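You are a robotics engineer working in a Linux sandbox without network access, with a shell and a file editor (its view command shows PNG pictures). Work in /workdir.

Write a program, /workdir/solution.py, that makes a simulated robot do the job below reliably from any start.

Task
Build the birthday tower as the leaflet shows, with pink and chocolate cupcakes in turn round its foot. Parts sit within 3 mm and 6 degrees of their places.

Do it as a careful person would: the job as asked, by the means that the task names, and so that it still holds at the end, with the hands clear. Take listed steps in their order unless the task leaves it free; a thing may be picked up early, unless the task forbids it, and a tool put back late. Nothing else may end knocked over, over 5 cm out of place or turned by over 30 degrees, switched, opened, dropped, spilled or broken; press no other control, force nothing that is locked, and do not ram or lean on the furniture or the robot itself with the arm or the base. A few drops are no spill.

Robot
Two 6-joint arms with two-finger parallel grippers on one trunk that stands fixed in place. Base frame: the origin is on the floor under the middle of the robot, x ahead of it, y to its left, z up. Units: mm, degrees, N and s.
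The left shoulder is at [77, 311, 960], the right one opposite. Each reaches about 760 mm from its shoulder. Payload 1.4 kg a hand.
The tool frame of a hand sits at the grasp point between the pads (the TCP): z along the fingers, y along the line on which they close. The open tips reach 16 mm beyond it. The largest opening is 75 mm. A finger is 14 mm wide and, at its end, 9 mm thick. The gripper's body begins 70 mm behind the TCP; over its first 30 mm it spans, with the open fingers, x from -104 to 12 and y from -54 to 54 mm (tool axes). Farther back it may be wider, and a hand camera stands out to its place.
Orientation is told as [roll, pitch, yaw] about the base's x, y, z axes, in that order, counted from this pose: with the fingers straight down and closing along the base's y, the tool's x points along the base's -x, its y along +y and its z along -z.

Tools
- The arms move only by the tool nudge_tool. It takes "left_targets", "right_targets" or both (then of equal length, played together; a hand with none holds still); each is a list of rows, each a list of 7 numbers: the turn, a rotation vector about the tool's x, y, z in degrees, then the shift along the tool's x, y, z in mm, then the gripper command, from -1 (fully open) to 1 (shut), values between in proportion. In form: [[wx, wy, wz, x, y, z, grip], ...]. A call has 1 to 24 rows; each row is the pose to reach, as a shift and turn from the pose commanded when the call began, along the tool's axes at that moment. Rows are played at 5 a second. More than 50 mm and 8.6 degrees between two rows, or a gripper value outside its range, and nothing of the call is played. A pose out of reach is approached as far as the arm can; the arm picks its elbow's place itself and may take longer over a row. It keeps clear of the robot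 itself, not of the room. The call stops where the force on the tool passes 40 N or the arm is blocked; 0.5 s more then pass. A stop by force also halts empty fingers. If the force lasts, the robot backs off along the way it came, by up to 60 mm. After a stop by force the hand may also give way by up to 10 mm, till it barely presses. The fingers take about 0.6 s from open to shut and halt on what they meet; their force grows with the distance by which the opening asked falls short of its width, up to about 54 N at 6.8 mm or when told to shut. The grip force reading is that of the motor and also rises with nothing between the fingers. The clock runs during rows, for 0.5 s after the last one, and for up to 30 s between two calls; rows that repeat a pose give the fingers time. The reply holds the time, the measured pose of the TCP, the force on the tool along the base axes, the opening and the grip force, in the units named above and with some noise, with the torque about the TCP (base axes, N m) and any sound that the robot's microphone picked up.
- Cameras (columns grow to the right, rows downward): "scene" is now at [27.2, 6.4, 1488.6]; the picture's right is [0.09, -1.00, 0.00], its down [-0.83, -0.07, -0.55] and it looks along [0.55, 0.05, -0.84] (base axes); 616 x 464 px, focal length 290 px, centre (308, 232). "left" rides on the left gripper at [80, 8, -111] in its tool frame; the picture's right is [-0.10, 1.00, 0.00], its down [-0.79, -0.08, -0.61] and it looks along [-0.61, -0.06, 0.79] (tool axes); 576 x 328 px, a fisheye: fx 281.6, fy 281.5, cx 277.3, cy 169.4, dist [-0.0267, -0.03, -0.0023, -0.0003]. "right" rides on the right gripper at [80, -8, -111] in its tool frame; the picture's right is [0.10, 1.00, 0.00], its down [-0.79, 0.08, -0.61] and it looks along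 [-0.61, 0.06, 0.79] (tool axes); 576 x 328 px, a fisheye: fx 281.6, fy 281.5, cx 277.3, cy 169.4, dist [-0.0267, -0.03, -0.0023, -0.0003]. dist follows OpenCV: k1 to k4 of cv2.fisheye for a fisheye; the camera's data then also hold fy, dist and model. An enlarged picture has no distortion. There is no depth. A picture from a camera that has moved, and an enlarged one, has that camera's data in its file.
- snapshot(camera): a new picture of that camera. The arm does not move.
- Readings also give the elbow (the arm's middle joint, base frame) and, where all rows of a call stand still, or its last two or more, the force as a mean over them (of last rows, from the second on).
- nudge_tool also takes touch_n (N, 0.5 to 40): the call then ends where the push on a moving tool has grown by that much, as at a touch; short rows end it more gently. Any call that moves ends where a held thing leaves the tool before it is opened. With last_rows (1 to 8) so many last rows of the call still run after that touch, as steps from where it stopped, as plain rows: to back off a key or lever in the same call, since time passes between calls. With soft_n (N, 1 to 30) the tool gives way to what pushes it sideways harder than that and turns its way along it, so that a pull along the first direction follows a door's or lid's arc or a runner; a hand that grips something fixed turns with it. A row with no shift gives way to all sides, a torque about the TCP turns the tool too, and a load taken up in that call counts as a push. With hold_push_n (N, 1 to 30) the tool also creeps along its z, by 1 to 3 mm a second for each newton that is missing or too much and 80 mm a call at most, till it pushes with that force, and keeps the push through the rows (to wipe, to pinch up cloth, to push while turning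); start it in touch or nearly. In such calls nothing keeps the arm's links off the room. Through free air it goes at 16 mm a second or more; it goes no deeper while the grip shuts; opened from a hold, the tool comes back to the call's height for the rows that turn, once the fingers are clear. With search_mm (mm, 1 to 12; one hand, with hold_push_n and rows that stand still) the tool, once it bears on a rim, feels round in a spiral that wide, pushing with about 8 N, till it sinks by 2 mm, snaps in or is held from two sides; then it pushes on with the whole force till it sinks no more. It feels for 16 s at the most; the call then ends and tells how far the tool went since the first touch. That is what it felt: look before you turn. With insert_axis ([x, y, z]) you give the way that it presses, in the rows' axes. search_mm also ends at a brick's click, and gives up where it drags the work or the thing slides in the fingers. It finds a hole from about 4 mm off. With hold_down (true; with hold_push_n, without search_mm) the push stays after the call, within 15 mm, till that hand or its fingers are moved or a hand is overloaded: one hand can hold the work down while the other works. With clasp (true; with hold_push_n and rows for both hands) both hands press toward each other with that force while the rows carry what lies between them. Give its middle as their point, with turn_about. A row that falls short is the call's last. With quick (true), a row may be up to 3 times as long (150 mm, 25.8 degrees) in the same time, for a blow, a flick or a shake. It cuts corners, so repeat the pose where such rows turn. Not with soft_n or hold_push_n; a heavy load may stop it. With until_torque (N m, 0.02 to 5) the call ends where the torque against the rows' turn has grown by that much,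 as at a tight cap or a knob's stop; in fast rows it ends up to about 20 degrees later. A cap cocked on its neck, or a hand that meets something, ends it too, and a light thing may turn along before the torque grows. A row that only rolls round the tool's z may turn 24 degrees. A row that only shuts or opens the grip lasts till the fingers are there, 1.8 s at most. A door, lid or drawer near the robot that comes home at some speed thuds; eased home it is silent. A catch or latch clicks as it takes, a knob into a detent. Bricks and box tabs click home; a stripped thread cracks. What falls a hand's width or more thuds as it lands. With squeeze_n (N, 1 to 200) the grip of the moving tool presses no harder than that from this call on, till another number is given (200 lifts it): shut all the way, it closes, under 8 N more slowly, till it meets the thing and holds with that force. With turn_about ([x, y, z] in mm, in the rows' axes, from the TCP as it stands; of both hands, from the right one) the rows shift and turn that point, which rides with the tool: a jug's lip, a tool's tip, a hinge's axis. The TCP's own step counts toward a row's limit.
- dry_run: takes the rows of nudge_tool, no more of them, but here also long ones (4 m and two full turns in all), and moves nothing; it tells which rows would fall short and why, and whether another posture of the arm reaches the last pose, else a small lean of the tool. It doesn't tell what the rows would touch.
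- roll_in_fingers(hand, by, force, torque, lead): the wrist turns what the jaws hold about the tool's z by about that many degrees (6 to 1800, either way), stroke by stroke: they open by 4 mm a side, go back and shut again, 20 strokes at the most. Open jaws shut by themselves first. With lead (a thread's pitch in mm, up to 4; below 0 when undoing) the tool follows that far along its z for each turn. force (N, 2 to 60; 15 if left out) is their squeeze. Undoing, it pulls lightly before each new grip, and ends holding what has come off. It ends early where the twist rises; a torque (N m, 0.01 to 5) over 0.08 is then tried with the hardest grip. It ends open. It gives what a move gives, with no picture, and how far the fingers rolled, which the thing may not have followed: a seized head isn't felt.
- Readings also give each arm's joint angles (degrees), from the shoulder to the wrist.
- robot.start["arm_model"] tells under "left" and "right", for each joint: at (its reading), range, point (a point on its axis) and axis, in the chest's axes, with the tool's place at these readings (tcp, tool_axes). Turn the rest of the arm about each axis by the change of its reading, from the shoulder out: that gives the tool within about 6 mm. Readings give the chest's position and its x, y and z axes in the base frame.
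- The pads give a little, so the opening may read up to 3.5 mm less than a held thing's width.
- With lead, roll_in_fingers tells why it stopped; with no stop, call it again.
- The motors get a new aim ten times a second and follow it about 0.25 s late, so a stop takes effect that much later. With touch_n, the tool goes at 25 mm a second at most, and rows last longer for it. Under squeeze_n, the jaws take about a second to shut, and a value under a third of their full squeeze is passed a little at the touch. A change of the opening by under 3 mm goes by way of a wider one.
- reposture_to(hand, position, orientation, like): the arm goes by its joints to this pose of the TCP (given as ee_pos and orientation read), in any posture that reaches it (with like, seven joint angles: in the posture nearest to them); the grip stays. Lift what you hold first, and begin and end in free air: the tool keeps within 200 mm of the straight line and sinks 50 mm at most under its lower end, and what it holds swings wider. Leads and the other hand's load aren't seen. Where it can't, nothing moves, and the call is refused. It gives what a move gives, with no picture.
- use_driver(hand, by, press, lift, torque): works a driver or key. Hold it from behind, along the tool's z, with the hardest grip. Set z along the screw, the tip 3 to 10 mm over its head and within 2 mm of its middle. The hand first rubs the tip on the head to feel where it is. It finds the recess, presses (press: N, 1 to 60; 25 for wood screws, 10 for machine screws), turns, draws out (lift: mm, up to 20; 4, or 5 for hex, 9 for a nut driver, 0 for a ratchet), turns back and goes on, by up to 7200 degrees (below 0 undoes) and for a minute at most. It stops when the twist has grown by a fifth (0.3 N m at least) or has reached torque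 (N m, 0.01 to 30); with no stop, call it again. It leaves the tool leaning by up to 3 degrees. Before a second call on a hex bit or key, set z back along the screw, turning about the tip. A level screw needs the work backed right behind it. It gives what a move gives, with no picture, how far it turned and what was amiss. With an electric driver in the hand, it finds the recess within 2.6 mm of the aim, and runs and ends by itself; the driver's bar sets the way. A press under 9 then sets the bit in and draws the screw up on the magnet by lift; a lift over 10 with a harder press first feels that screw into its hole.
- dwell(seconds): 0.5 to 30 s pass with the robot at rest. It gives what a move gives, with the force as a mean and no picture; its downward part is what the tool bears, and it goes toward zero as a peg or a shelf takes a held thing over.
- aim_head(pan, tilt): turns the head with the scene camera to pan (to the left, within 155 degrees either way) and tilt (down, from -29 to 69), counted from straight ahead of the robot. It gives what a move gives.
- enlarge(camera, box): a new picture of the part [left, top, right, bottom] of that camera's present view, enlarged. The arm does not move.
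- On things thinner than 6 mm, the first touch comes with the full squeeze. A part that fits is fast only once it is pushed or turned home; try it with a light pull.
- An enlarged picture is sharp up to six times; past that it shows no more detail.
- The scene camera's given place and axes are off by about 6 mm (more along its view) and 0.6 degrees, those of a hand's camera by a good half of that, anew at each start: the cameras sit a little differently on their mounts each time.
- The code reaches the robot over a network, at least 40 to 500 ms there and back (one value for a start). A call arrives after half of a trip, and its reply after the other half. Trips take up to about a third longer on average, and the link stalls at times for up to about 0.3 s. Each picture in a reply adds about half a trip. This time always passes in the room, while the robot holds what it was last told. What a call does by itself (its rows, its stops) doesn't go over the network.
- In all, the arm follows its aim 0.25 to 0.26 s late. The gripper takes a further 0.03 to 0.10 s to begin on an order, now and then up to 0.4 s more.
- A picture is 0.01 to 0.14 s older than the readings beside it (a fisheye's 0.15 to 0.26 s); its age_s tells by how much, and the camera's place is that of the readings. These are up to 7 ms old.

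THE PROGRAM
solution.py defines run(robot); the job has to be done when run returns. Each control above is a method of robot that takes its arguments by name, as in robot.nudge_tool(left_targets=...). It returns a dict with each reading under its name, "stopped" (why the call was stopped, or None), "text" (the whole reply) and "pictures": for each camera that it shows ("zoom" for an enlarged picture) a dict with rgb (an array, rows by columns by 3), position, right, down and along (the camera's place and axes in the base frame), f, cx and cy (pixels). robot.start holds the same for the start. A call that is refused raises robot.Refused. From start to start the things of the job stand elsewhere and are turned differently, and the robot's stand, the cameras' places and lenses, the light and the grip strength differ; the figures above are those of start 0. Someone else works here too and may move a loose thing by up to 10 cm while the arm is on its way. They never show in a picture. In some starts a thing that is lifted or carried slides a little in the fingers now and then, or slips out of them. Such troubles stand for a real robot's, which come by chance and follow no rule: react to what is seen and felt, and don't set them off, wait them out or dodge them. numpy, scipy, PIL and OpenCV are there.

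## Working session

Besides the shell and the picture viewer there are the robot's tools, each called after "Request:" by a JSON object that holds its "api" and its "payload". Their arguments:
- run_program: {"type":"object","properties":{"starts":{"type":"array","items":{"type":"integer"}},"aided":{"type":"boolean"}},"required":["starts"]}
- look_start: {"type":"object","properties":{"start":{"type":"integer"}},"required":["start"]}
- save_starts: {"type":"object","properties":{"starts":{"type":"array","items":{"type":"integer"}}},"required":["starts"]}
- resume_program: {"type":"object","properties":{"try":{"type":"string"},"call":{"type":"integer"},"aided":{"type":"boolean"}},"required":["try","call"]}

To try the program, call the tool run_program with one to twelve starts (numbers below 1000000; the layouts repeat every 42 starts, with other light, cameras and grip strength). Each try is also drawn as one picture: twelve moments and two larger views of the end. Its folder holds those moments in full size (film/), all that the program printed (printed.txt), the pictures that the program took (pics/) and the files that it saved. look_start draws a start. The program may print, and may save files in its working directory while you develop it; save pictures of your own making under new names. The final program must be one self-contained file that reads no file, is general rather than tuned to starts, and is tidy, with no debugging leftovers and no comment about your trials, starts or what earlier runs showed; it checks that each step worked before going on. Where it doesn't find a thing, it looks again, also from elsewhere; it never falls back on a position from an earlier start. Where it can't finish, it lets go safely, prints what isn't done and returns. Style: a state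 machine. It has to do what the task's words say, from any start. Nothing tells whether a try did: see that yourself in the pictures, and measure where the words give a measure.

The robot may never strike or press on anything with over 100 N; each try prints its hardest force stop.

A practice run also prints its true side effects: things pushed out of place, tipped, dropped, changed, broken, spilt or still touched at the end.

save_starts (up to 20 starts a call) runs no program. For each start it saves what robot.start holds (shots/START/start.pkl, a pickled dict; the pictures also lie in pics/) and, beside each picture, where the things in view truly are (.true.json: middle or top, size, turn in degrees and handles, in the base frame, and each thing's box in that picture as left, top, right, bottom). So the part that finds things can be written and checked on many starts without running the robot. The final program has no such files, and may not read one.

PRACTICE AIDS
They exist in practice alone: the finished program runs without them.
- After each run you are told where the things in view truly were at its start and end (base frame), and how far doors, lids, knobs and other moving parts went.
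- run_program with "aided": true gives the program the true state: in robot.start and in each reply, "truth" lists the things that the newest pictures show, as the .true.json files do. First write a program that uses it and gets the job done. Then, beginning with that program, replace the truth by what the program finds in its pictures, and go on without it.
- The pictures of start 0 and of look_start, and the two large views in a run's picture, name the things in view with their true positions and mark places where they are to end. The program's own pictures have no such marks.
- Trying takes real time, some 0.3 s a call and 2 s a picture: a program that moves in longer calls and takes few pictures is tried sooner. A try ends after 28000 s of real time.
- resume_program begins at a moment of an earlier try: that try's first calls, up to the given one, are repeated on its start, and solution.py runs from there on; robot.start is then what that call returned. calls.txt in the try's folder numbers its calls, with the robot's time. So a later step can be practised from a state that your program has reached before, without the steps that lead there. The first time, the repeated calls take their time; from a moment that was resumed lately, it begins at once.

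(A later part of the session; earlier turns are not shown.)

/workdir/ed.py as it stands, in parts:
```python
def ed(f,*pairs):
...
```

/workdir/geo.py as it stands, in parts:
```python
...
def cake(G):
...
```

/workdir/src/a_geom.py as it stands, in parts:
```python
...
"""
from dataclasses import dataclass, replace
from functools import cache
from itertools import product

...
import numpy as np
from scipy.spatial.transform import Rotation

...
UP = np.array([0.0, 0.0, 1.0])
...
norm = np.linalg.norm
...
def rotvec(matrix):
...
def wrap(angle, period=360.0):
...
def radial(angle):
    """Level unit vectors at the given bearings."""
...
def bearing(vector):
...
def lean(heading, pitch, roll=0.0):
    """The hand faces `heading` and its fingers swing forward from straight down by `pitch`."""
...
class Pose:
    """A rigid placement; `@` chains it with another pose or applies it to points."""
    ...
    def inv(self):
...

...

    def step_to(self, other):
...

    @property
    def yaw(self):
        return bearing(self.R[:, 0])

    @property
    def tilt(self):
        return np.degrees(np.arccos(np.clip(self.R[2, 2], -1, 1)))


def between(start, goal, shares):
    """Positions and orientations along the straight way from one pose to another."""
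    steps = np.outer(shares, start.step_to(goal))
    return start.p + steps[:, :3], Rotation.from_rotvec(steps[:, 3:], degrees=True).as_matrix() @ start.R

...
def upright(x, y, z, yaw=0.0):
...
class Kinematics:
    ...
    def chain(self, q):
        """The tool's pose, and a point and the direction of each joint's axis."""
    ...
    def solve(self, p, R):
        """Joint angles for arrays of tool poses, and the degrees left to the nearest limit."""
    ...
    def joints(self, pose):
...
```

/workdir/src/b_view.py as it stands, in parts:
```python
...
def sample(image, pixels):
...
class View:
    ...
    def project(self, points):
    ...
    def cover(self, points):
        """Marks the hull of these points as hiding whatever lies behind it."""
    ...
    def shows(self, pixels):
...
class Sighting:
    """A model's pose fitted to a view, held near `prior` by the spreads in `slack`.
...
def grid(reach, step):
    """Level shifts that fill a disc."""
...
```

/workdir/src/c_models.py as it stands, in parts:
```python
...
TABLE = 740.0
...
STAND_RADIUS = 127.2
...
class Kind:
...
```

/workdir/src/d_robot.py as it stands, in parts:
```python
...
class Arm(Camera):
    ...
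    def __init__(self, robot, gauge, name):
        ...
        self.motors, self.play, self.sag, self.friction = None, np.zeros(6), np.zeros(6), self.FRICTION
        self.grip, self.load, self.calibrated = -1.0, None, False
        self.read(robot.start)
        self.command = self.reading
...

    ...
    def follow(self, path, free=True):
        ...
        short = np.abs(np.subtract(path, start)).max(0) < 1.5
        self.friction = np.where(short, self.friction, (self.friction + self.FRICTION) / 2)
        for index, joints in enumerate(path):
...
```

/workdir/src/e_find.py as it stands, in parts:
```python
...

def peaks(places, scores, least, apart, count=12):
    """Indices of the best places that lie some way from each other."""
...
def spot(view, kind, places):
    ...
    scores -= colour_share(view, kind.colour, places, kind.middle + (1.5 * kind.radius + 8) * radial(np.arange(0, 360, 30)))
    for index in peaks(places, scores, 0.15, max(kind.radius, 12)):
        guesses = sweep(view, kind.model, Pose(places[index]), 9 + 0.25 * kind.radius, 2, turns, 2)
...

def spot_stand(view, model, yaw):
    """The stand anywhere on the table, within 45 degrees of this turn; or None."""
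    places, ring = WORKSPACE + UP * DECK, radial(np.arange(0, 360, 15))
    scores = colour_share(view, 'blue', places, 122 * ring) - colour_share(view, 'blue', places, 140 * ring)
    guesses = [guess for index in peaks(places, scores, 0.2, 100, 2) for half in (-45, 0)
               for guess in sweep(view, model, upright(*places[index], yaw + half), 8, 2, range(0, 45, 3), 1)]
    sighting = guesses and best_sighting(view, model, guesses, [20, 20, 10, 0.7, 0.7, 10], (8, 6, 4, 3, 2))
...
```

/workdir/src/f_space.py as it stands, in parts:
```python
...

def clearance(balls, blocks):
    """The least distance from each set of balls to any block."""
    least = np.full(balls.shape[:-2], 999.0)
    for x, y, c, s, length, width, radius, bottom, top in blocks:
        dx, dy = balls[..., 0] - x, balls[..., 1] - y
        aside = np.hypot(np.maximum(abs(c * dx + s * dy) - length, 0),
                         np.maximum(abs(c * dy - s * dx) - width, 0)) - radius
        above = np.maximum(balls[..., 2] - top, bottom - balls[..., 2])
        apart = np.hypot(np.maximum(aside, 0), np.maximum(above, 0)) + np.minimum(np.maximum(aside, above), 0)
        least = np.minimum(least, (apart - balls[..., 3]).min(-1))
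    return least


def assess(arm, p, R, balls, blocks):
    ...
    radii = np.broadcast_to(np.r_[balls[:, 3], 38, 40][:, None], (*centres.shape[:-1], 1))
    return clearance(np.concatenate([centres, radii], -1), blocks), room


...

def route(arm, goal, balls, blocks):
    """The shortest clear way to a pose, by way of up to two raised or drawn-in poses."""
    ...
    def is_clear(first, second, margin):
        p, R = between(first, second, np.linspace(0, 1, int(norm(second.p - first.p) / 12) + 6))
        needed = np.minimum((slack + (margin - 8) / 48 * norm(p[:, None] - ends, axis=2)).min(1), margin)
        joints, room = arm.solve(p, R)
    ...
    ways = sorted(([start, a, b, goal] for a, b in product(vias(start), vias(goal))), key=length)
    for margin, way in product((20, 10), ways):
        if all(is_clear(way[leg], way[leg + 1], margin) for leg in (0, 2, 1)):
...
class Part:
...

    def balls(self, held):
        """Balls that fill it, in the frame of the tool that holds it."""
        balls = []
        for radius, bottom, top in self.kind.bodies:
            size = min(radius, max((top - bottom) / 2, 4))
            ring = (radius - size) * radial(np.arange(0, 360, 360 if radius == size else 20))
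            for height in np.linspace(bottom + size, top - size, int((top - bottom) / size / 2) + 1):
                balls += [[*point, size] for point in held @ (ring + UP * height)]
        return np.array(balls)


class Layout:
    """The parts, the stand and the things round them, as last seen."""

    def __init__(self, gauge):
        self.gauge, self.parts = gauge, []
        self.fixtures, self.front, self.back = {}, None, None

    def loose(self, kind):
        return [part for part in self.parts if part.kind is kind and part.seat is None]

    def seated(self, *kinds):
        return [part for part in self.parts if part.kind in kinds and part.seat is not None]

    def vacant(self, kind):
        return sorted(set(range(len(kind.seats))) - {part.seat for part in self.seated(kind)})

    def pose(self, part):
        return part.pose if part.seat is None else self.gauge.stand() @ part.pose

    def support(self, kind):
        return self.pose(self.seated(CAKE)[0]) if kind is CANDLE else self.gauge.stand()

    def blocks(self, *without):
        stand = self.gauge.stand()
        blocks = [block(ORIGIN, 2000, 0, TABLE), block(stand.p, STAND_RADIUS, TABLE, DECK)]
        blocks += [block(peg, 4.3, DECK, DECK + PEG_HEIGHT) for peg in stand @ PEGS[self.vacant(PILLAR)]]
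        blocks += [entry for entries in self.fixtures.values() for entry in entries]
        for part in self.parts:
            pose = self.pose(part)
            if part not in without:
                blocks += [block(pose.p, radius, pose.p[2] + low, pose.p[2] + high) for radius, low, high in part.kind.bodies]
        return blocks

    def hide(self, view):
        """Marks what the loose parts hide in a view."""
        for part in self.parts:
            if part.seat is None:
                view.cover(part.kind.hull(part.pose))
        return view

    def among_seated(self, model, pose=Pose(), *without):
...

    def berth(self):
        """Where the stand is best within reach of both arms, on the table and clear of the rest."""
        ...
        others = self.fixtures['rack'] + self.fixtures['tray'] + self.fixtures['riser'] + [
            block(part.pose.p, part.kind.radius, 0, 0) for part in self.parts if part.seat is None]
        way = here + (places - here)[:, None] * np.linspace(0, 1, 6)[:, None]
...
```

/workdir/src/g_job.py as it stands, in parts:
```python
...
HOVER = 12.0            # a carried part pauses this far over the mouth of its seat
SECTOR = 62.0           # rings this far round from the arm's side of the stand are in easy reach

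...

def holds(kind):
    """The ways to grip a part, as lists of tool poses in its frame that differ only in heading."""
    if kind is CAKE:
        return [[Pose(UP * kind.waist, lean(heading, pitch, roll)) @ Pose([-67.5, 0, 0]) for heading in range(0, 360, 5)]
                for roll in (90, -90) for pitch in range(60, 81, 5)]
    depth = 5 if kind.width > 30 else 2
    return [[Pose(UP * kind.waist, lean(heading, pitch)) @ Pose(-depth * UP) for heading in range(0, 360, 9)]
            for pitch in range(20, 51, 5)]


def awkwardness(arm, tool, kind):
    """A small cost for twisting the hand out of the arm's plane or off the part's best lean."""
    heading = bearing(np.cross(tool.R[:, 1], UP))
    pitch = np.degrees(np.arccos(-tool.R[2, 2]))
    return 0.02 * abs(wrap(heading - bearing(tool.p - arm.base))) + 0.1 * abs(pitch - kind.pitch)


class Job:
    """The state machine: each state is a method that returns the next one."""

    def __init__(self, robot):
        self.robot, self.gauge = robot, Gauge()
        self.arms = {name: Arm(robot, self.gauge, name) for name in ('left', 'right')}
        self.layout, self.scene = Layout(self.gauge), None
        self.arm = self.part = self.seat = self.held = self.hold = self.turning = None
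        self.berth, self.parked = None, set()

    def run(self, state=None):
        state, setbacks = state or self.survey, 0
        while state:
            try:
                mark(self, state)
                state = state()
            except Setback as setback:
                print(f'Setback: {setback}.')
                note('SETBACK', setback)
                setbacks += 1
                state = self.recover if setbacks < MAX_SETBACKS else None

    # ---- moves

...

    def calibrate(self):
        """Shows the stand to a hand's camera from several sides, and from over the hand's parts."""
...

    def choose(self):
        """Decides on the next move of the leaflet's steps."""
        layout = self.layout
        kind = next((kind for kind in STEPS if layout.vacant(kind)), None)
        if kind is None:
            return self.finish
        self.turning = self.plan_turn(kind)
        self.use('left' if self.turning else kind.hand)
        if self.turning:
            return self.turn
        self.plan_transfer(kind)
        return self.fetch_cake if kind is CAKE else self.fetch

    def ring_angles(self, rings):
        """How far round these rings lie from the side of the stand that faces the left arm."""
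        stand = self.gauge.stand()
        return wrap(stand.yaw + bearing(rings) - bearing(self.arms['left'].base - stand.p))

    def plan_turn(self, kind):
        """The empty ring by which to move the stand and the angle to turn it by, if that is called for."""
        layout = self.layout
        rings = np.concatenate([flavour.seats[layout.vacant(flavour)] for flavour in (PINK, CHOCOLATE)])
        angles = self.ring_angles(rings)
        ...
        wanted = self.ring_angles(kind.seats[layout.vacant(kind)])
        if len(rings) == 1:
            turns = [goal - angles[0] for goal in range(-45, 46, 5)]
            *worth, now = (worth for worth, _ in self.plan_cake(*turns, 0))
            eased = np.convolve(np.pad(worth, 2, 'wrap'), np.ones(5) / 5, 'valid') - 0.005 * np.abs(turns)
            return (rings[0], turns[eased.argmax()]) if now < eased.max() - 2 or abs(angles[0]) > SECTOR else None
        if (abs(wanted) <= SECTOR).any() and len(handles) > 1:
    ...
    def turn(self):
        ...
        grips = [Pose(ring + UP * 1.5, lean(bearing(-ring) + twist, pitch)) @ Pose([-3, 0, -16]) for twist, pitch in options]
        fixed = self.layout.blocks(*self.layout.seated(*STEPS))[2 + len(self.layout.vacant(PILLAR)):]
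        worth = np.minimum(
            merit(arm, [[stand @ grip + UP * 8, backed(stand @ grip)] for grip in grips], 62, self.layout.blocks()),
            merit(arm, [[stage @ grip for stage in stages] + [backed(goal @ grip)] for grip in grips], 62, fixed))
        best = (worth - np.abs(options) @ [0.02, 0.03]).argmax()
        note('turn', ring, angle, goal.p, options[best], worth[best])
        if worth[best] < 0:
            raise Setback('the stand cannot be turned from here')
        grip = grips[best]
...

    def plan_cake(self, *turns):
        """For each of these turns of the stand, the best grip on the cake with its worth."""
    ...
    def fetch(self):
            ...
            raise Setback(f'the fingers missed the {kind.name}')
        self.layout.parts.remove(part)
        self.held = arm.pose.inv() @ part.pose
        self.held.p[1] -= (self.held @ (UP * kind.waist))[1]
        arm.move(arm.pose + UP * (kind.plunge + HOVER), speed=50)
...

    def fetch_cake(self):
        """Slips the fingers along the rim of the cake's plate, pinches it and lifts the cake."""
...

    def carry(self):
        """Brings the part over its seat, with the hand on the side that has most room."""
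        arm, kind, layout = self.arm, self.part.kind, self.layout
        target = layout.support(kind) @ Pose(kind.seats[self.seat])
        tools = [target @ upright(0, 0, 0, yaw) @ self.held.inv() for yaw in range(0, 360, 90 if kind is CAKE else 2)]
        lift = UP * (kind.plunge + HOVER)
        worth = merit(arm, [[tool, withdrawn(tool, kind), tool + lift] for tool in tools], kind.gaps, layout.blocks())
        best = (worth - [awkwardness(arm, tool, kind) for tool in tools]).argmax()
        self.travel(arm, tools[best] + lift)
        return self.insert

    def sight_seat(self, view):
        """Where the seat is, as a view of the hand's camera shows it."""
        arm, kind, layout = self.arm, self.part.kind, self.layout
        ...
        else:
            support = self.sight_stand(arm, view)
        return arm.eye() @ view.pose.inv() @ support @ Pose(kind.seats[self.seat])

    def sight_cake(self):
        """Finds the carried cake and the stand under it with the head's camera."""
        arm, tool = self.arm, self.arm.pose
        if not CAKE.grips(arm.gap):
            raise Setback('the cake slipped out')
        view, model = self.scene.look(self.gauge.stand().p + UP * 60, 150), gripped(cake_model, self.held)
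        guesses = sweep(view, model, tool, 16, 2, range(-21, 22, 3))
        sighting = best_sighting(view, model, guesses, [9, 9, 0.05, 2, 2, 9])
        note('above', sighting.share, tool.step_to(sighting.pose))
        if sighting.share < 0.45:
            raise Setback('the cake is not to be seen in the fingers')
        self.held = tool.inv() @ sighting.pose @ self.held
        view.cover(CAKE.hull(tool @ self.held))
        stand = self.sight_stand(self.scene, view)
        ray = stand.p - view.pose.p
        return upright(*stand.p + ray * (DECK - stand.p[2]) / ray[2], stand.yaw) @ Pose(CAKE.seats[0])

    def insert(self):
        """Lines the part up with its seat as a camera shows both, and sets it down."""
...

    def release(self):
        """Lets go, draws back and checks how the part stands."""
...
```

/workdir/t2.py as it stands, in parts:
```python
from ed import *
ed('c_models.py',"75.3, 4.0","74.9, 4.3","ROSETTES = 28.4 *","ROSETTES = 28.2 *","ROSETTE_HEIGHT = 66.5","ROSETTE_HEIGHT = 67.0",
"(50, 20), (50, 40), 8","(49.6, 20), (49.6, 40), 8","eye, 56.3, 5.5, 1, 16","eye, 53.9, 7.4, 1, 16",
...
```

View /workdir/tmp/o.png

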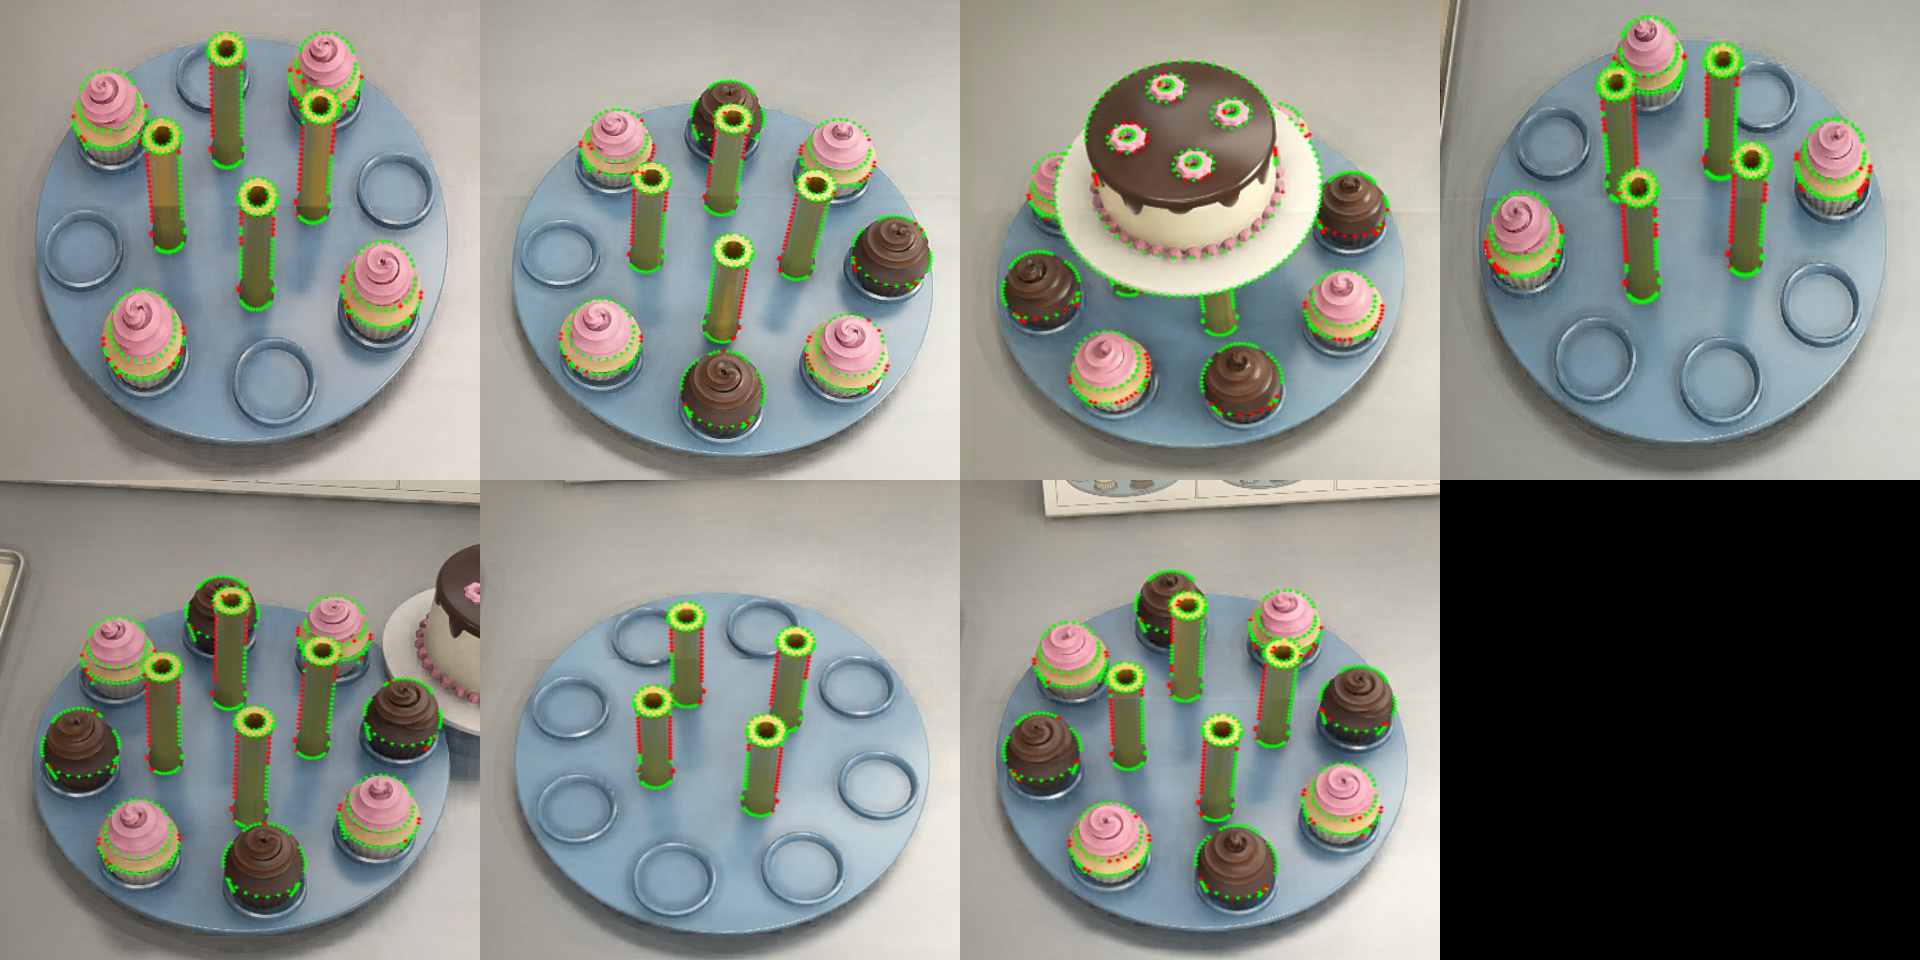

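```bash
cd /workdir && export OMP_NUM_THREADS=1 && mkdir -p old/031 && cp src/*.py old/031/ && python - <<'E'
from ed import *
# ---- space
ed('f_space.py','''def clearance(balls, blocks):
    """The least distance from each set of balls to any block."""
    least = np.full(balls.shape[:-2], 999.0)
    for x, y, c, s, length, width, radius, bottom, top in blocks:
        dx, dy = balls[..., 0] - x, balls[..., 1] - y
        aside = np.hypot(np.maximum(abs(c * dx + s * dy) - length, 0),
                         np.maximum(abs(c * dy - s * dx) - width, 0)) - radius
        above = np.maximum(balls[..., 2] - top, bottom - balls[..., 2])
        apart = np.hypot(np.maximum(aside, 0), np.maximum(above, 0)) + np.minimum(np.maximum(aside, above), 0)
        least = np.minimum(least, (apart - balls[..., 3]).min(-1))
    return least
''','''ROBOT_BODY = [block([-40, 0], 0, 0, 858, (200, 700)), block([60, 300], 62, 0, 1040), block([60, -300], 62, 0, 1040)]
FAR = 45.0      # distances beyond this don't matter


def clearance(balls, blocks):
    """The least distance from each set of balls to any block."""
    X, Y, Z, size = balls.reshape(-1, 4).T.copy()
    least, bottoms = np.full(len(X), FAR), Z - size - FAR
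    for x, y, c, s, length, width, radius, bottom, top in blocks:
        near = np.flatnonzero((bottoms < top) & (abs(Y - y) < size + (FAR + length + width + radius)))
        dx, dy, z = X[near] - x, Y[near] - y, Z[near]
        aside = np.hypot(np.maximum(abs(c * dx + s * dy) - length, 0),
                         np.maximum(abs(c * dy - s * dx) - width, 0)) - radius
        above = np.maximum(z - top, bottom - z)
        apart = np.hypot(np.maximum(aside, 0), np.maximum(above, 0)) + np.minimum(np.maximum(aside, above), 0)
        least[near] = np.minimum(least[near], apart - size[near])
    return least.reshape(balls.shape[:-1]).min(-1)
''','''    return clearance(np.concatenate([centres, radii], -1), blocks), room
''','''    balls = np.concatenate([centres, radii], -1)
    return np.minimum(clearance(balls, blocks), clearance(balls[..., :-2, :], ROBOT_BODY)), room
''','''    for margin, way in product((20, 10), ways):''','''    for margin, way in product((20, 10, 4), ways):''',
'''slack + (margin - 8) / 48 * norm''','''slack + max(margin - 8, 0) / 48 * norm''',
'''def route(arm''','''def forearm_gap(arm, tool, eye, point):
    """How near the forearm comes to a line of sight with the tool at this pose."""
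    offsets = np.linspace(*arm.kinematics.chain(arm.kinematics.joints(tool))[1][2:4], 8) - eye
    return norm(np.cross(offsets, point - eye), axis=1).min() / norm(point - eye)


def hide_arm(view, arm):
    """Marks what an arm hides in a view from the head."""
    corners, points = np.array(list(product((-0.85, 0.85), repeat=3))), arm.kinematics.chain(arm.joints())[1]
    for link in (points[2:4], points[3:]):
        view.cover(np.concatenate([point + 45 * corners for point in link]))
    for *centre, radius in hand_balls(arm.gap):
        view.cover(arm.pose @ (centre + radius * corners))


def route(arm''')
between('f_space.py','    def balls(self, held)','class Layout','''    def balls(self, held):
        """Balls that fill it, in the frame of the tool that holds it."""
        balls = []
        for radius, bottom, top in self.kind.bodies:
            size = min(radius, max((top - bottom) / 2, 4))
            ring = (radius - size) * radial(np.arange(0, 360, 360 if radius == size else 20))
            for height in np.linspace(bottom + size, top - size, int((top - bottom) / size / 2) + 1):
                balls += [[*point, size] for point in held @ (ring + UP * height)]
        return np.array(balls)

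    def blocks(self, pose):
        if pose.tilt > 15:
            return [block([x, y], size, z - size, z + size) for x, y, z, size in self.balls(pose)]
        return [block(pose @ (UP * (low + high) / 2), radius, pose.p[2] + low, pose.p[2] + high)
                for radius, low, high in self.kind.bodies]


''')
between('f_space.py','class Layout','    def berth','''class Layout:
    """The parts, the stand and the things round them, as last seen."""

    def __init__(self, gauge):
        self.gauge, self.parts, self.fixtures, self.front = gauge, [], {}, None

    def loose(self, *kinds):
        return [part for part in self.parts if part.kind in kinds and part.seat is None]

    def seated(self, *kinds):
        return [part for part in self.parts if part.kind in kinds and part.seat is not None]

    def vacant(self, kind):
        return sorted(set(range(len(kind.seats))) - {part.seat for part in self.seated(kind)})

    def strays(self, *kinds):
        """The loose parts that are on the stand."""
        return [part for part in self.loose(*kinds) if norm((part.pose.p - self.gauge.stand().p)[:2]) < STAND_RADIUS]

    def pose(self, part):
        return part.pose if part.seat is None else self.gauge.stand() @ part.pose

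    def seat(self, kind, index):
        support = self.pose(self.seated(CAKE)[0]) if kind is CANDLE else self.gauge.stand()
        return support @ Pose(kind.seats[index])

    def surroundings(self, *without):
        """All that is in the way apart from the stand and what is seated on it."""
        return [block(ORIGIN, 2000, 0, TABLE), *(entry for entries in self.fixtures.values() for entry in entries),
                *(entry for part in self.loose(*STEPS) if part not in without for entry in part.blocks(part.pose))]

    def blocks(self, *without):
        stand = self.gauge.stand()
        return [*self.surroundings(*without), block(stand.p, STAND_RADIUS, TABLE, DECK),
                *(block(peg, 4.3, DECK, DECK + PEG_HEIGHT) for peg in stand @ PEGS[self.vacant(PILLAR)]),
                *(entry for part in self.seated(*STEPS) for entry in part.blocks(self.pose(part)))]

    def airspace(self):
        """The blocks to keep clear of on the way: a cupcake may have been moved to anywhere on its tray."""
        tray = [[*entry[:-1], PINK.rest + PINK.height] for entry in self.fixtures['tray']]
        return self.blocks() + tray * bool(self.loose(PINK, CHOCOLATE))

    def hide(self, view, kinds=STEPS):
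        """Marks what the loose parts hide in a view."""
        for part in self.loose(*kinds):
            view.cover(part.kind.hull(part.pose))
        return view

    def among_seated(self, model, pose=Pose(), *without):
        """A model at this pose on the stand, less what the seated parts hide of it."""
        return shaded(model, [[x, y, radius, z + low, z + high] for part in self.seated(*STEPS) if part not in without
                              for x, y, z in [pose.inv() @ part.pose.p] for radius, low, high in part.kind.bodies])

    def is_gone(self, view, part):
        """Whether a view shows the seat of a seated part, but not the part."""
        pose, bare = self.pose(part), sunk(part.kind.model) if part.kind.soft else part.kind.model
        model, eye = self.among_seated(bare, part.pose, part), pose.inv() @ view.pose.p
        whole, shown = (sum(len(edge[1]) for edge in edges(eye)) for edges in (bare, model))
        if shown < 0.5 * whole:
            return False
        sighting = Sighting(view, model, pose, [2.5, 2.5, 1, 1, 1, 3], (8, 6, 4, 3, 2))
        note('seated', part.kind.name, sighting.share, pose.step_to(sighting.pose))
        return sighting.share < 0.35

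    def note_fixtures(self, view):
        """Places the rack, the tray and the riser under their parts, and marks what else is near."""
        pillars, candles, (cake,), cupcakes = (np.array([part.pose.p for part in self.loose(*kinds)])
                                               for kinds in ([PILLAR], [CANDLE], [CAKE], [PINK, CHOCOLATE]))
        rack = upright(*(pillars.mean(0) + candles.mean(0)) / 2, bearing(pillars.mean(0) - candles.mean(0)))
        tray = upright(*cupcakes.mean(0), bearing(np.linalg.svd(cupcakes - cupcakes.mean(0))[2][0]))
        stand, light = self.gauge.stand(), view.tints['light']
        self.front = min(candles[:, 0].min(), cupcakes[:, 0].min()) - 25
        view.cover(rack @ np.array(list(product((-55, 55), (-110, 110), (-22, 0)))))
        view.cover(tray @ np.array(list(product((-185, 185), (-110, 110), [0]))))
        view.cover(stand @ (138 * radial(np.arange(0, 360, 15))))
        view.cover(cake + 90 * radial(np.arange(0, 360, 15)))
        self.hide(view)
        # To the right of the cake stand other people's things: they are tinted or dark.
        cells = grid(360, 14) + [*cake[:2], TABLE + 5]
        cells = cells[(cells[:, 1] < cake[1] - 90) & (cells[:, 0] > self.front + 25)]
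        pixels = view.project(cells)
        shade, tint = (sample(cv2.blur(image, (5, 5)), pixels) for image in (
            light, np.hypot(view.tints['blue'], 1.5 * view.tints['rosy'])))
        clutter = cells[view.shows(pixels) & ((tint > 0.11) | (shade < np.median(shade) - 0.8))]
        # Behind the stand, the first sharp edges are those of the leaflet's foot.
        lanes = np.array(list(product(range(-300, 301, 10), range(110, 400, 4))))[:, ::-1].reshape(61, -1, 2)
        lanes = np.dstack([lanes + stand.p[:2], np.full(lanes.shape[:2], TABLE)])
        pixels = view.project(lanes)
        sharp = view.shows(pixels) & (sample(cv2.blur(abs(light - cv2.blur(light, (9, 9))), (7, 7)), pixels) > 0.03)
        depths = median_filter(np.where(sharp, lanes[..., 0], np.inf).min(1), 5)
        self.fixtures = {
            'rack': [block(rack.p, 0, TABLE, DECK, (45, 100), rack.yaw)]
                    + [block(peg, 4.5, DECK, DECK + PEG_HEIGHT) for peg in pillars],
            'tray': [block(tray.p, 0, TABLE, TABLE + 5, (162, 90), tray.yaw)],
            'riser': [block(cake, 36, TABLE, RISER), block(cake, 50, TABLE, TABLE + 4)],
            'leaflet': [block([x + 40, y], 0, TABLE, 1000, (40, 20))
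                        for x, y in zip(depths[::3], lanes[::3, 0, 1]) if x < 900],
            'clutter': [block(cell, 10, TABLE, TABLE + 160) for cell in clutter]}

''')
ed('f_space.py','''            block(part.pose.p, part.kind.radius, 0, 0) for part in self.parts if part.seat is None]''','''            block(part.pose.p, part.kind.radius, 0, 0) for part in self.loose(*STEPS)]''')
ed('a_geom.py','from scipy.spatial.transform import Rotation','from scipy.ndimage import median_filter\nfrom scipy.spatial.transform import Rotation',
'from dataclasses','from contextlib import suppress\nfrom dataclasses','from itertools import product','from itertools import cycle, product')
ed('c_models.py','''    @property
    def middle(self):
        return UP * self.bodies[-1][2] / 2
''','''    @property
    def height(self):
        return self.bodies[-1][2]

    @property
    def middle(self):
        return UP * self.height / 2

    @property
    def lift(self):
        """How far it is raised from its place before it is carried off."""
        return self.height + 8 if self.soft else self.plunge + 12
''')
ed('e_find.py','def peaks(places, scores, least, apart, count=12):','def peaks(places, scores, least, apart, count):',
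'peaks(places, scores, 0.15, max(kind.radius, 12))','peaks(places, scores, 0.15, max(kind.radius, 12), 4 + 4 * len(kind.seats))',
'''def spot_stand(view, model, yaw):
    """The stand anywhere on the table, within 45 degrees of this turn; or None."""''','''def spot_stand(view, model, yaw, doubt):
    """The stand anywhere on the table, turned within `doubt` of `yaw`; or None."""''',
'''for half in (-45, 0)
               for guess in sweep(view, model, upright(*places[index], yaw + half), 8, 2, range(0, 45, 3), 1)]''','''for half in (-doubt, 0)
               for guess in sweep(view, model, upright(*places[index], yaw + half), 8, 2, range(0, doubt, 3), 1)]''')
ed('d_robot.py','self.grip, self.load, self.calibrated = -1.0, None, False','self.grip, self.load, self.calibrated = -1.0, None, False\n        self.shunned = []       # poses at which something went wrong',
'(self.friction + self.FRICTION) / 2)','(2 * self.friction + self.FRICTION) / 3)')
# ---- job
between('g_job.py','def holds(kind)','    def calibrate','''def holds(kind):
    """The ways to grip a part, as lists of tool poses in its frame that differ only in heading."""
    if kind is CAKE:
        return [[Pose(UP * kind.waist, lean(heading, pitch, roll)) @ Pose([-66.5, 0, 0]) for heading in range(0, 360, 5)]
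                for roll in (90, -90) for pitch in range(60, 86, 5)]
    depth = 5 if kind.width > 30 else 2
    return [[Pose(UP * kind.waist, lean(heading, pitch)) @ Pose(-depth * UP) for heading in range(0, 360, 9)]
            for pitch in range(20, 51, 5)]


def awkwardness(arm, tools):
    """Small costs for a hand twisted out of the arm's plane, a straight elbow, and a pose that has failed."""
    p, R = np.array([tool.p for tool in tools]), np.array([tool.R for tool in tools])
    headings = bearing(np.where(abs(R[:, 2:, 1]) > 0.7, R[..., 2], np.cross(R[..., 1], UP)))
    cost = 0.02 * abs(wrap(headings - bearing(p - arm.base))) + 0.1 * np.clip(65 - arm.solve(p, R)[0][:, 2], 0, 40)
    for failed in arm.shunned:
        cost += 2 * (norm(p - failed.p, axis=1) < 90) * (norm(rotvec(R @ failed.R.T), axis=1) < 12)
    return cost


class Job:
    """The state machine: each state is a method that returns the next one."""

    PATIENCE = 70       # states that may pass without another part being seated

    def __init__(self, robot):
        self.robot, self.gauge, self.pans = robot, Gauge(), cycle((0, 10, -10))
        self.arms = {name: Arm(robot, self.gauge, name) for name in ('left', 'right')}
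        self.layout, self.scene, self.berth, self.parked = Layout(self.gauge), None, None, set()
        self.step, self.arm, self.turning = STEPS[0], None, None
        self.part = self.seat = self.hold = self.held = None
        self.strikes = 0    # setbacks with the part that is in the hand

    def run(self, state=None):
        state, most, idle = state or self.survey, 0, 0
        while state and idle < self.PATIENCE:
            try:
                mark(self, state)
                state = state()
            except (Setback, self.robot.Refused) as setback:
                print(f'Setback: {setback}.')
                note('SETBACK', setback)
                state = self.survey if state == self.recover else self.recover
            seated = len(self.layout.seated(*STEPS))
            most, idle = max(most, seated), 0 if seated > most else idle + 1
        self.finish()

    # ---- moves

    def travel(self, arm, goal):
        balls = hand_balls(arm.gap)
        if self.held and arm is self.arm:
            balls = np.r_[balls, self.part.balls(self.held)]
        way = route(arm, goal, balls, self.layout.airspace())
        self.parked.discard(arm)
        arm.move(*way, speed=130 if self.held else 200)

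    def park(self, *arms):
        for arm in arms:
            side = np.sign(arm.base[1])
            pose, laden = Pose([240, 540 * side, 1020], lean(45 * side, 15)), self.held and arm is self.arm
            if laden and self.part.kind is CAKE:
                pose = Pose([400, 480 * side, 1000], lean(45 * side, 90, 90 * np.sign(arm.pose.R[2, 1])))
            if arm not in self.parked:
                if self.layout.fixtures:
                    self.travel(arm, pose)
                if not laden:
                    arm.rehome(pose)
                self.parked.add(arm)

    def use(self, name):
        self.park(*(arm for arm in self.arms.values() if arm.name != name))
        self.arm = self.arms[name]
        return self.arm

    def sight_stand(self, camera, view, reach=0, turns=(0,)):
        """Fits the stand near where it is believed to be, and learns from the fit."""
        guess, slack, model = self.gauge.stand(), [30, 30, 30, 6, 6, 10], self.layout.among_seated(stand_model)
        self.layout.hide(view)
        guesses = sweep(view, model, guess, reach, 4, turns, 4) if reach else [guess]
        sighting = best_sighting(view, model, guesses, slack, (20, 14, 10, 8, 6, 4, 3) if reach else (10, 7, 5))
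        sighting = Sighting(view, model, sighting.pose, slack)
        note('stand', camera.name, sighting.share, guess.step_to(sighting.pose))
        if sighting.share < 0.45:
            raise Setback('the stand is not where it was')
        camera.learn_stand(sighting)
        return sighting.pose

    def find_stand(self, view):
        """Finds the stand in the head's view, wherever it has got to."""
        known, doubt = self.gauge.stand(), 21 if self.layout.seated(*STEPS) else 45
        stand = spot_stand(view, self.layout.among_seated(stand_model), known.yaw, doubt)
        if not stand:
            raise Setback('the stand is not to be seen')
        note('survey stand', stand.share, known.step_to(stand.pose))
        if norm((stand.pose.p - known.p)[:2]) > 6 or abs(wrap(stand.pose.yaw - known.yaw)) > 2:
            self.gauge.shift_stand(stand.pose, 50)
        self.scene.learn_stand(stand)
        view.pose = self.scene.eye()

    # ---- states

    def survey(self):
        """Finds the stand and the loose parts with the head's camera, and checks the seated ones."""
        layout = self.layout
        self.park(*self.arms.values())
        if not layout.fixtures:
            self.robot.aim_head(pan=next(self.pans), tilt=55)
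            self.scene = Camera(self.robot, self.gauge, 'scene', self.robot.snapshot(camera='scene')['pictures']['scene'])
        view = self.scene.panorama()
        self.find_stand(view)
        if self.held:
            hide_arm(view, self.arm)
            view.cover(self.part.kind.hull(self.arm.pose @ self.held))
        layout.parts = [part for part in layout.seated(*STEPS) if not layout.is_gone(view, part)]
        for part in layout.parts:
            view.cover(part.kind.hull(layout.pose(part)))
        places = WORKSPACE[norm((WORKSPACE - self.gauge.stand().p)[:, :2], axis=1) > STAND_RADIUS + 10]
        for kind in STEPS:
            missing = len(layout.vacant(kind)) - bool(self.held and self.part.kind is kind)
            found = spot(view, kind, places + UP * kind.rest) if missing else []
            note('survey', kind.name, missing, *[(round(s.share, 2), s.pose.p.round().tolist()) for s in found])
            layout.parts += [Part(kind, upright(*s.pose.p[:2], kind.rest, s.pose.yaw)) for s in found[:missing]]
            if not found and not self.berth is not None:
                raise Setback(f'no {kind.name} is to be seen')
        if self.step is PILLAR and all(map(layout.loose, STEPS)) and not layout.seated(PILLAR) and not self.held:
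            layout.note_fixtures(view)
            self.berth = layout.berth()
        return self.carry if self.held else self.choose if self.arms['right'].calibrated else self.calibrate

''')
ed('g_job.py','if not found and not self.berth is not None:','if not found and not layout.fixtures:')
between('g_job.py','    def choose(self)','    def ring_angles','''    def choose(self):
        """Decides on the next move of the leaflet's steps; after each step all is looked over."""
        layout = self.layout
        kind = next((kind for kind in STEPS if layout.vacant(kind)), None)
        if kind is not self.step:
            self.step = kind
            return self.survey
        if kind is None:
            return None
        if not layout.loose(kind):
            return self.search
        self.turning = None if layout.strays(*STEPS) else self.plan_turn(kind)
        self.use('left' if self.turning else kind.hand)
        if self.turning:
            return self.turn
        self.plan_transfer(kind)
        return self.fetch_cake if kind is CAKE else self.fetch

    def search(self):
        raise Setback(f'a {self.step.name} is not to be seen')

''')
ed('g_job.py','''        if len(rings) == 1:
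''','''        if len(rings) == 1 and layout.loose(CAKE):
''','if now < eased.max() - 2 or','if now < eased.max() - 0.7 or','- 0.005 * np.abs(turns)','- 0.003 * np.abs(turns)',
'''        fixed = self.layout.blocks(*self.layout.seated(*STEPS))[2 + len(self.layout.vacant(PILLAR)):]
''','''        fixed = self.layout.surroundings()[1:]
''','''        best = (worth - np.abs(options) @ [0.02, 0.03]).argmax()
''','''        best = (worth - np.abs(options) @ [0.02, 0.03] - awkwardness(arm, [stand @ grip for grip in grips]) / 2).argmax()
''','''        if worth[best] < 0:
            raise Setback('the stand cannot''','''        if worth[best] < SQUEEZE:
            raise Setback('the stand cannot''',
'''SECTOR = 62.0 ''','''SQUEEZE = -3.0          # the least merit that a grip may have when no better one is left
SECTOR = 62.0 ''')
between('g_job.py','    def plan_cake(self','    def fetch_cake','''    def rate_places(self, tools, blocks):
        """The merit and the cost of setting down the part of this step with each of these tool poses."""
        kind = CAKE if abs(tools[0].R[2, 1]) > 0.7 else self.step
        arm = self.arms[kind.hand]
        stations = [[tool, withdrawn(tool, kind), tool + UP * (kind.plunge + HOVER)] for tool in tools]
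        worth, cost = merit(arm, stations, kind.gaps, blocks), awkwardness(arm, tools)
        if kind is CAKE:
            eye, middle = self.scene.eye().p, self.gauge.stand() @ (CAKE.seats[0] + CAKE.middle)
            cost += [max(95 - forearm_gap(arm, tool, eye, middle), 0) / 10 if fit > -10 else 0
                     for tool, fit in zip(tools, worth)]
        return worth, cost

    def plan_cake(self, *turns):
        """For each of these turns of the stand, the best grip on the cake: its worth, merit and pose."""
        arm, layout, stand = self.arms['right'], self.layout, self.gauge.stand()
        part, seat = layout.loose(CAKE)[0], Pose(stand.p + CAKE.seats[0])
        blocks, best, rated = layout.blocks(part), [(-np.inf,)] * len(turns), {}
        for family in holds(CAKE):
            picks, side = [part.pose @ hold for hold in family], np.sign(family[0].R[2, 1])
            dip = np.degrees(np.arcsin(-family[0].R[2, 2]))
            pick = merit(arm, [[tool, backed(tool, 65), tool + UP * 60] for tool in picks], 15 + dip, blocks)
            if side not in rated:
                rated[side] = np.array(self.rate_places([seat @ levelled(hold) for hold in family], blocks))
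            cost = 0.15 * dip + awkwardness(arm, picks) / 2
            for index, quarter in product(range(len(turns)), range(4)):
                shift = round((stand.yaw + turns[index]) / 5) + 18 * quarter
                place, extra = np.roll(rated[side], -shift, 1)
                both = np.minimum(pick, place + 2)
                worth = np.minimum(both, 7) - cost - extra / 2
                if worth.max() > best[index][0]:
                    best[index] = worth.max(), both[worth.argmax()], family[worth.argmax()]
        return best

    def choose_seat(self, kind):
        """Pillars and candles go in from the far side; cupcakes leave empty rings to turn the stand by."""
        layout, seats = self.layout, self.layout.vacant(kind)
        for stray in layout.strays(kind):
            return min(seats, key=lambda seat: norm(layout.seat(kind, seat).p - stray.pose.p))
        if not kind.soft:
            return max(seats, key=lambda seat: norm(layout.seat(kind, seat).p - self.arm.base))
        angles = dict(zip(seats, abs(self.ring_angles(kind.seats[seats]))))
        near = [seat for seat in seats if angles[seat] <= SECTOR] or seats
        return min(near, key=lambda seat: (((seat + 1) % 4 in seats) + ((seat - 1) % 4 in seats), angles[seat]))

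    def plan_transfer(self, kind):
        """Chooses a part, a seat and a grip that suits both."""
        arm, layout, self.seat = self.arm, self.layout, self.choose_seat(kind)
        parts, seat = layout.strays(kind)[:1] or layout.loose(kind), layout.seat(kind, self.seat)

        def blindness(tools, pose, blocks):
            eyes = np.array([backed(tool) @ arm.mount.p for tool in tools])
            return 6 * hiddenness(eyes, pose @ np.outer([0.3, 1, 1.7], kind.middle), blocks)

        def options():
            for family in holds(kind):
                tools, blocks = [seat @ hold for hold in family], layout.blocks(*layout.strays(kind)[:1])
                place, extra = self.rate_places(tools, blocks)
                extra += blindness(tools, seat, blocks) + 0.2 * abs(np.degrees(np.arccos(-family[0].R[2, 2])) - kind.pitch)
                second = (place - extra).argmax()
                for part in parts:
                    tools, blocks = [part.pose @ hold for hold in family], layout.blocks(part)
                    pick = merit(arm, [[tool, backed(tool), tool + UP * kind.lift] for tool in tools], kind.gaps, blocks)
                    cost = awkwardness(arm, tools) + blindness(tools, part.pose, blocks) + 0.01 * part.pose.p[0]
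                    first = (pick - cost).argmax()
                    both = min(pick[first], place[second])
                    yield both - cost[first] - extra[second] + 3 * min(both, 0), both, family[first], part

        choices = [(*self.plan_cake(0)[0], parts[0])] if kind is CAKE else options()
        _, room, self.hold, self.part = max(choices, key=lambda choice: choice[0])
        note('plan', kind.name, self.part.pose.p, self.seat, room, np.degrees(np.arccos(-self.hold.R[2, 2])))
        if room < SQUEEZE:
            raise Setback(f'no grip on a {kind.name} has room')

    def take(self, held):
        """Notes that the part is in the hand now, at this pose."""
        self.layout.parts.remove(self.part)
        self.held, self.strikes = held, 0

    def fetch(self):
        """Looks at the part from close by, grips it and lifts it out."""
        arm, part, kind = self.arm, self.part, self.part.kind
        arm.set_gap(kind.gaps[1])
        self.travel(arm, backed(part.pose @ self.hold))
        view = arm.look(part.pose @ kind.middle, 70)
        guesses = sweep(view, kind.model, part.pose, 22, 2)
        sighting = best_sighting(view, kind.model, guesses, [8, 8, 3, 0.3, 0.3, 10])
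        note('part', sighting.share, part.pose.step_to(sighting.pose))
        if sighting.share < 0.45:
            raise Setback(f'the {kind.name} is not where it was')
        moved, part.pose = norm(sighting.pose.p - part.pose.p) > 9, Pose(sighting.pose.p, part.pose.R)
        if moved:
            return self.choose
        if kind.soft and not self.layout.strays(kind):
            self.layout.hide(view)
            if any(s.share > 0.6 for flavour in (PINK, CHOCOLATE) for s in spot(view, flavour, part.pose.p + grid(80, 4))):
                raise Setback('another cupcake has been put beside it')
        tool = part.pose @ self.hold
        arm.move(backed(tool, 12), tool, speed=70)
        arm.settle(tool, tolerance=1.0)
        arm.set_gap(0, kind.squeeze)
        note('gap', arm.gap, arm.pose.step_to(tool))
        if not kind.grips(arm.gap):
            raise Setback(f'the fingers missed the {kind.name}')
        held = arm.pose.inv() @ part.pose
        self.take(held + [0, -(held @ (UP * kind.waist))[1], 0])
        arm.move(arm.pose + UP * kind.lift, speed=50)
        return self.carry

''')
ed('g_job.py','''        self.layout.parts.remove(part)
        self.held = levelled(self.hold).inv()
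''','''        self.take(levelled(self.hold).inv())
''','''            *worth, now = (worth for worth, _ in self.plan_cake(*turns, 0))''','''            *worth, now = (plan[0] for plan in self.plan_cake(*turns, 0))''',
"support = self.sight_stand(arm, view)","support = self.sight_stand(arm, view)")
between('g_job.py','    def carry(self)','    def sight_seat','''    def carry(self):
        """Brings the part over its seat, with the hand on the side that has most room."""
        kind, seat = self.part.kind, self.layout.seat(self.part.kind, self.seat)
        tools = [seat @ upright(0, 0, 0, yaw) @ self.held.inv() for yaw in range(0, 360, 90 if kind is CAKE else 2)]
        worth, cost = self.rate_places(tools, self.layout.blocks())
        best = (worth - cost + 3 * np.minimum(worth, 0)).argmax()
        note('carry', worth[best], cost[best])
        if worth[best] < 2 * SQUEEZE:
            raise Setback(f'held like this, the {kind.name} has no room at its seat')
        self.travel(self.arm, tools[best] + UP * (kind.plunge + HOVER))
        return self.insert

''')
between('g_job.py','    def sight_cake(self)','    def insert','''    def sight_cake(self):
        """Finds the carried cake and the stand under it with the head's camera; returns the seat."""
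        arm, tool = self.arm, self.arm.pose
        if not CAKE.grips(arm.gap):
            raise Setback('the cake slipped out')
        view, model = self.scene.look(self.gauge.stand().p + UP * 60, 150), gripped(cake_model, self.held)
        hide_arm(view, arm)
        guesses = sweep(view, model, tool, 16, 2, range(-21, 22, 3))
        sighting = best_sighting(view, model, guesses, [9, 9, 0.05, 2, 2, 9])
        note('above', sighting.share, tool.step_to(sighting.pose))
        if sighting.share < 0.45:
            raise Setback('the cake is not to be seen in the fingers')
        self.held = tool.inv() @ sighting.pose @ self.held
        view.cover(CAKE.hull(tool @ self.held))
        self.sight_stand(self.scene, view)
        return view.pose @ self.scene.eye().inv() @ self.layout.seat(CAKE, 0)

''')
between('g_job.py','    def release(self)',None,'''    def let_go(self):
        """Opens the fingers and draws them back; returns where the part was left."""
        arm, kind = self.arm, self.part.kind
        if arm.load:
            arm.load, arm.sag = None, np.zeros(6)
        arm.relax()
        arm.set_gap(kind.gaps[1])
        pose, self.held = arm.pose @ self.held, None
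        return pose

    def release(self):
        """Lets go, draws back and checks how the part stands."""
        arm, part, kind, layout = self.arm, self.part, self.part.kind, self.layout
        seat = layout.seat(kind, self.seat)
        pose = seat @ upright(0, 0, 0, 90 * round(wrap(self.let_go().yaw - seat.yaw) / 90))
        part.seat, part.pose = self.seat, self.gauge.stand().inv() @ pose
        layout.parts.append(part)
        arm.move(withdrawn(arm.pose, kind), speed=50)
        view = (self.scene if kind is CAKE else arm).look(pose @ kind.middle, max(70, 1.5 * kind.radius))
        if kind is CAKE:
            hide_arm(view, arm)
        sighting = Sighting(view, sunk(kind.model) if kind.soft else kind.model, pose, [3, 3, 1.5, 2, 2, 5], (12, 8, 5, 3, 2))
        note('placed', sighting.share, pose.step_to(sighting.pose))
        if sighting.share < 0.55:
            astray = best_sighting(view, kind.model, sweep(view, kind.model, pose + UP * 3, 16, 2), [8, 8, 4, 8, 8, 10])
            note('astray', astray.share, pose.step_to(astray.pose))
            if astray.share > max(sighting.share + 0.15, 0.5) and norm(astray.pose.p - pose.p) > 4:
                print(f'The {kind.name} does not sit in its place and is gripped again.')
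                part.seat, part.pose = None, astray.pose
            elif sighting.share < 0.35:
                raise Setback(f'the {kind.name} is not to be seen in its place')
        return self.choose

    def put_back(self):
        """Returns the part in the hand to where it was picked up."""
        arm, part, kind = self.arm, self.part, self.part.kind
        tool = part.pose @ self.hold if kind is CAKE else part.pose @ self.held.inv()
        self.travel(arm, tool + UP * max(kind.lift, 30))
        arm.move(tool + UP * (kind.plunge + 3), speed=50)
        with suppress(Setback):
            arm.settle(tool + UP * (kind.plunge + 2))
            arm.move(tool + -UP, speed=22, free=False)
        self.let_go()
        self.layout.parts.append(part)
        arm.move(withdrawn(arm.pose, kind), speed=50)
        return self.survey

    def recover(self):
        """Backs the hand out of the work, with what it still holds, so that all can be looked at anew."""
        arm = self.arm
        if self.held and not self.part.kind.grips(arm.gap):
            self.held = arm.load = None
        if arm and arm not in self.parked:
            arm.shunned.append(arm.pose)
            if not self.held:
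                arm.set_gap(min(arm.gap + 14, arm.OPENING))
            at_plate = abs(arm.pose.R[2, 1]) > 0.7 and not self.held
            arm.move(withdrawn(arm.pose, CAKE) if at_plate else arm.pose + UP * 25, speed=50)
        self.strikes += 1
        return self.put_back if self.held and self.strikes % 3 == 2 else self.survey

    def finish(self):
        """Sets down what is still held, clears the hands and tells what isn't done."""
        with suppress(Setback, self.robot.Refused):
            if self.held:
                self.put_back()
        for arm in self.arms.values():
            with suppress(Setback, self.robot.Refused):
                self.park(arm)
        for kind in STEPS:
            if self.layout.vacant(kind):
                print(f'Not done: {len(self.layout.vacant(kind))} of {len(kind.seats)} ({kind.name}) not in place.')
        if not any(map(self.layout.vacant, STEPS)):
            print('The tower is built.')


def run(robot):
    Job(robot).run()
''')
E
sed -i 's/    return (.raw.,o.copy() if isinstance(o,np.ndarray) else o)/    if isinstance(o,cycle):return ("raw",None)\n&/' src/x_dev.py; sh mk.sh; grep -n "lean(45 \* side, 90" src/g_job.py
```

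```text
85:                pose = Pose([400, 480 * side, 1000], lean(45 * side, 90, 90 * np.sign(arm.pose.R[2, 1])))
```

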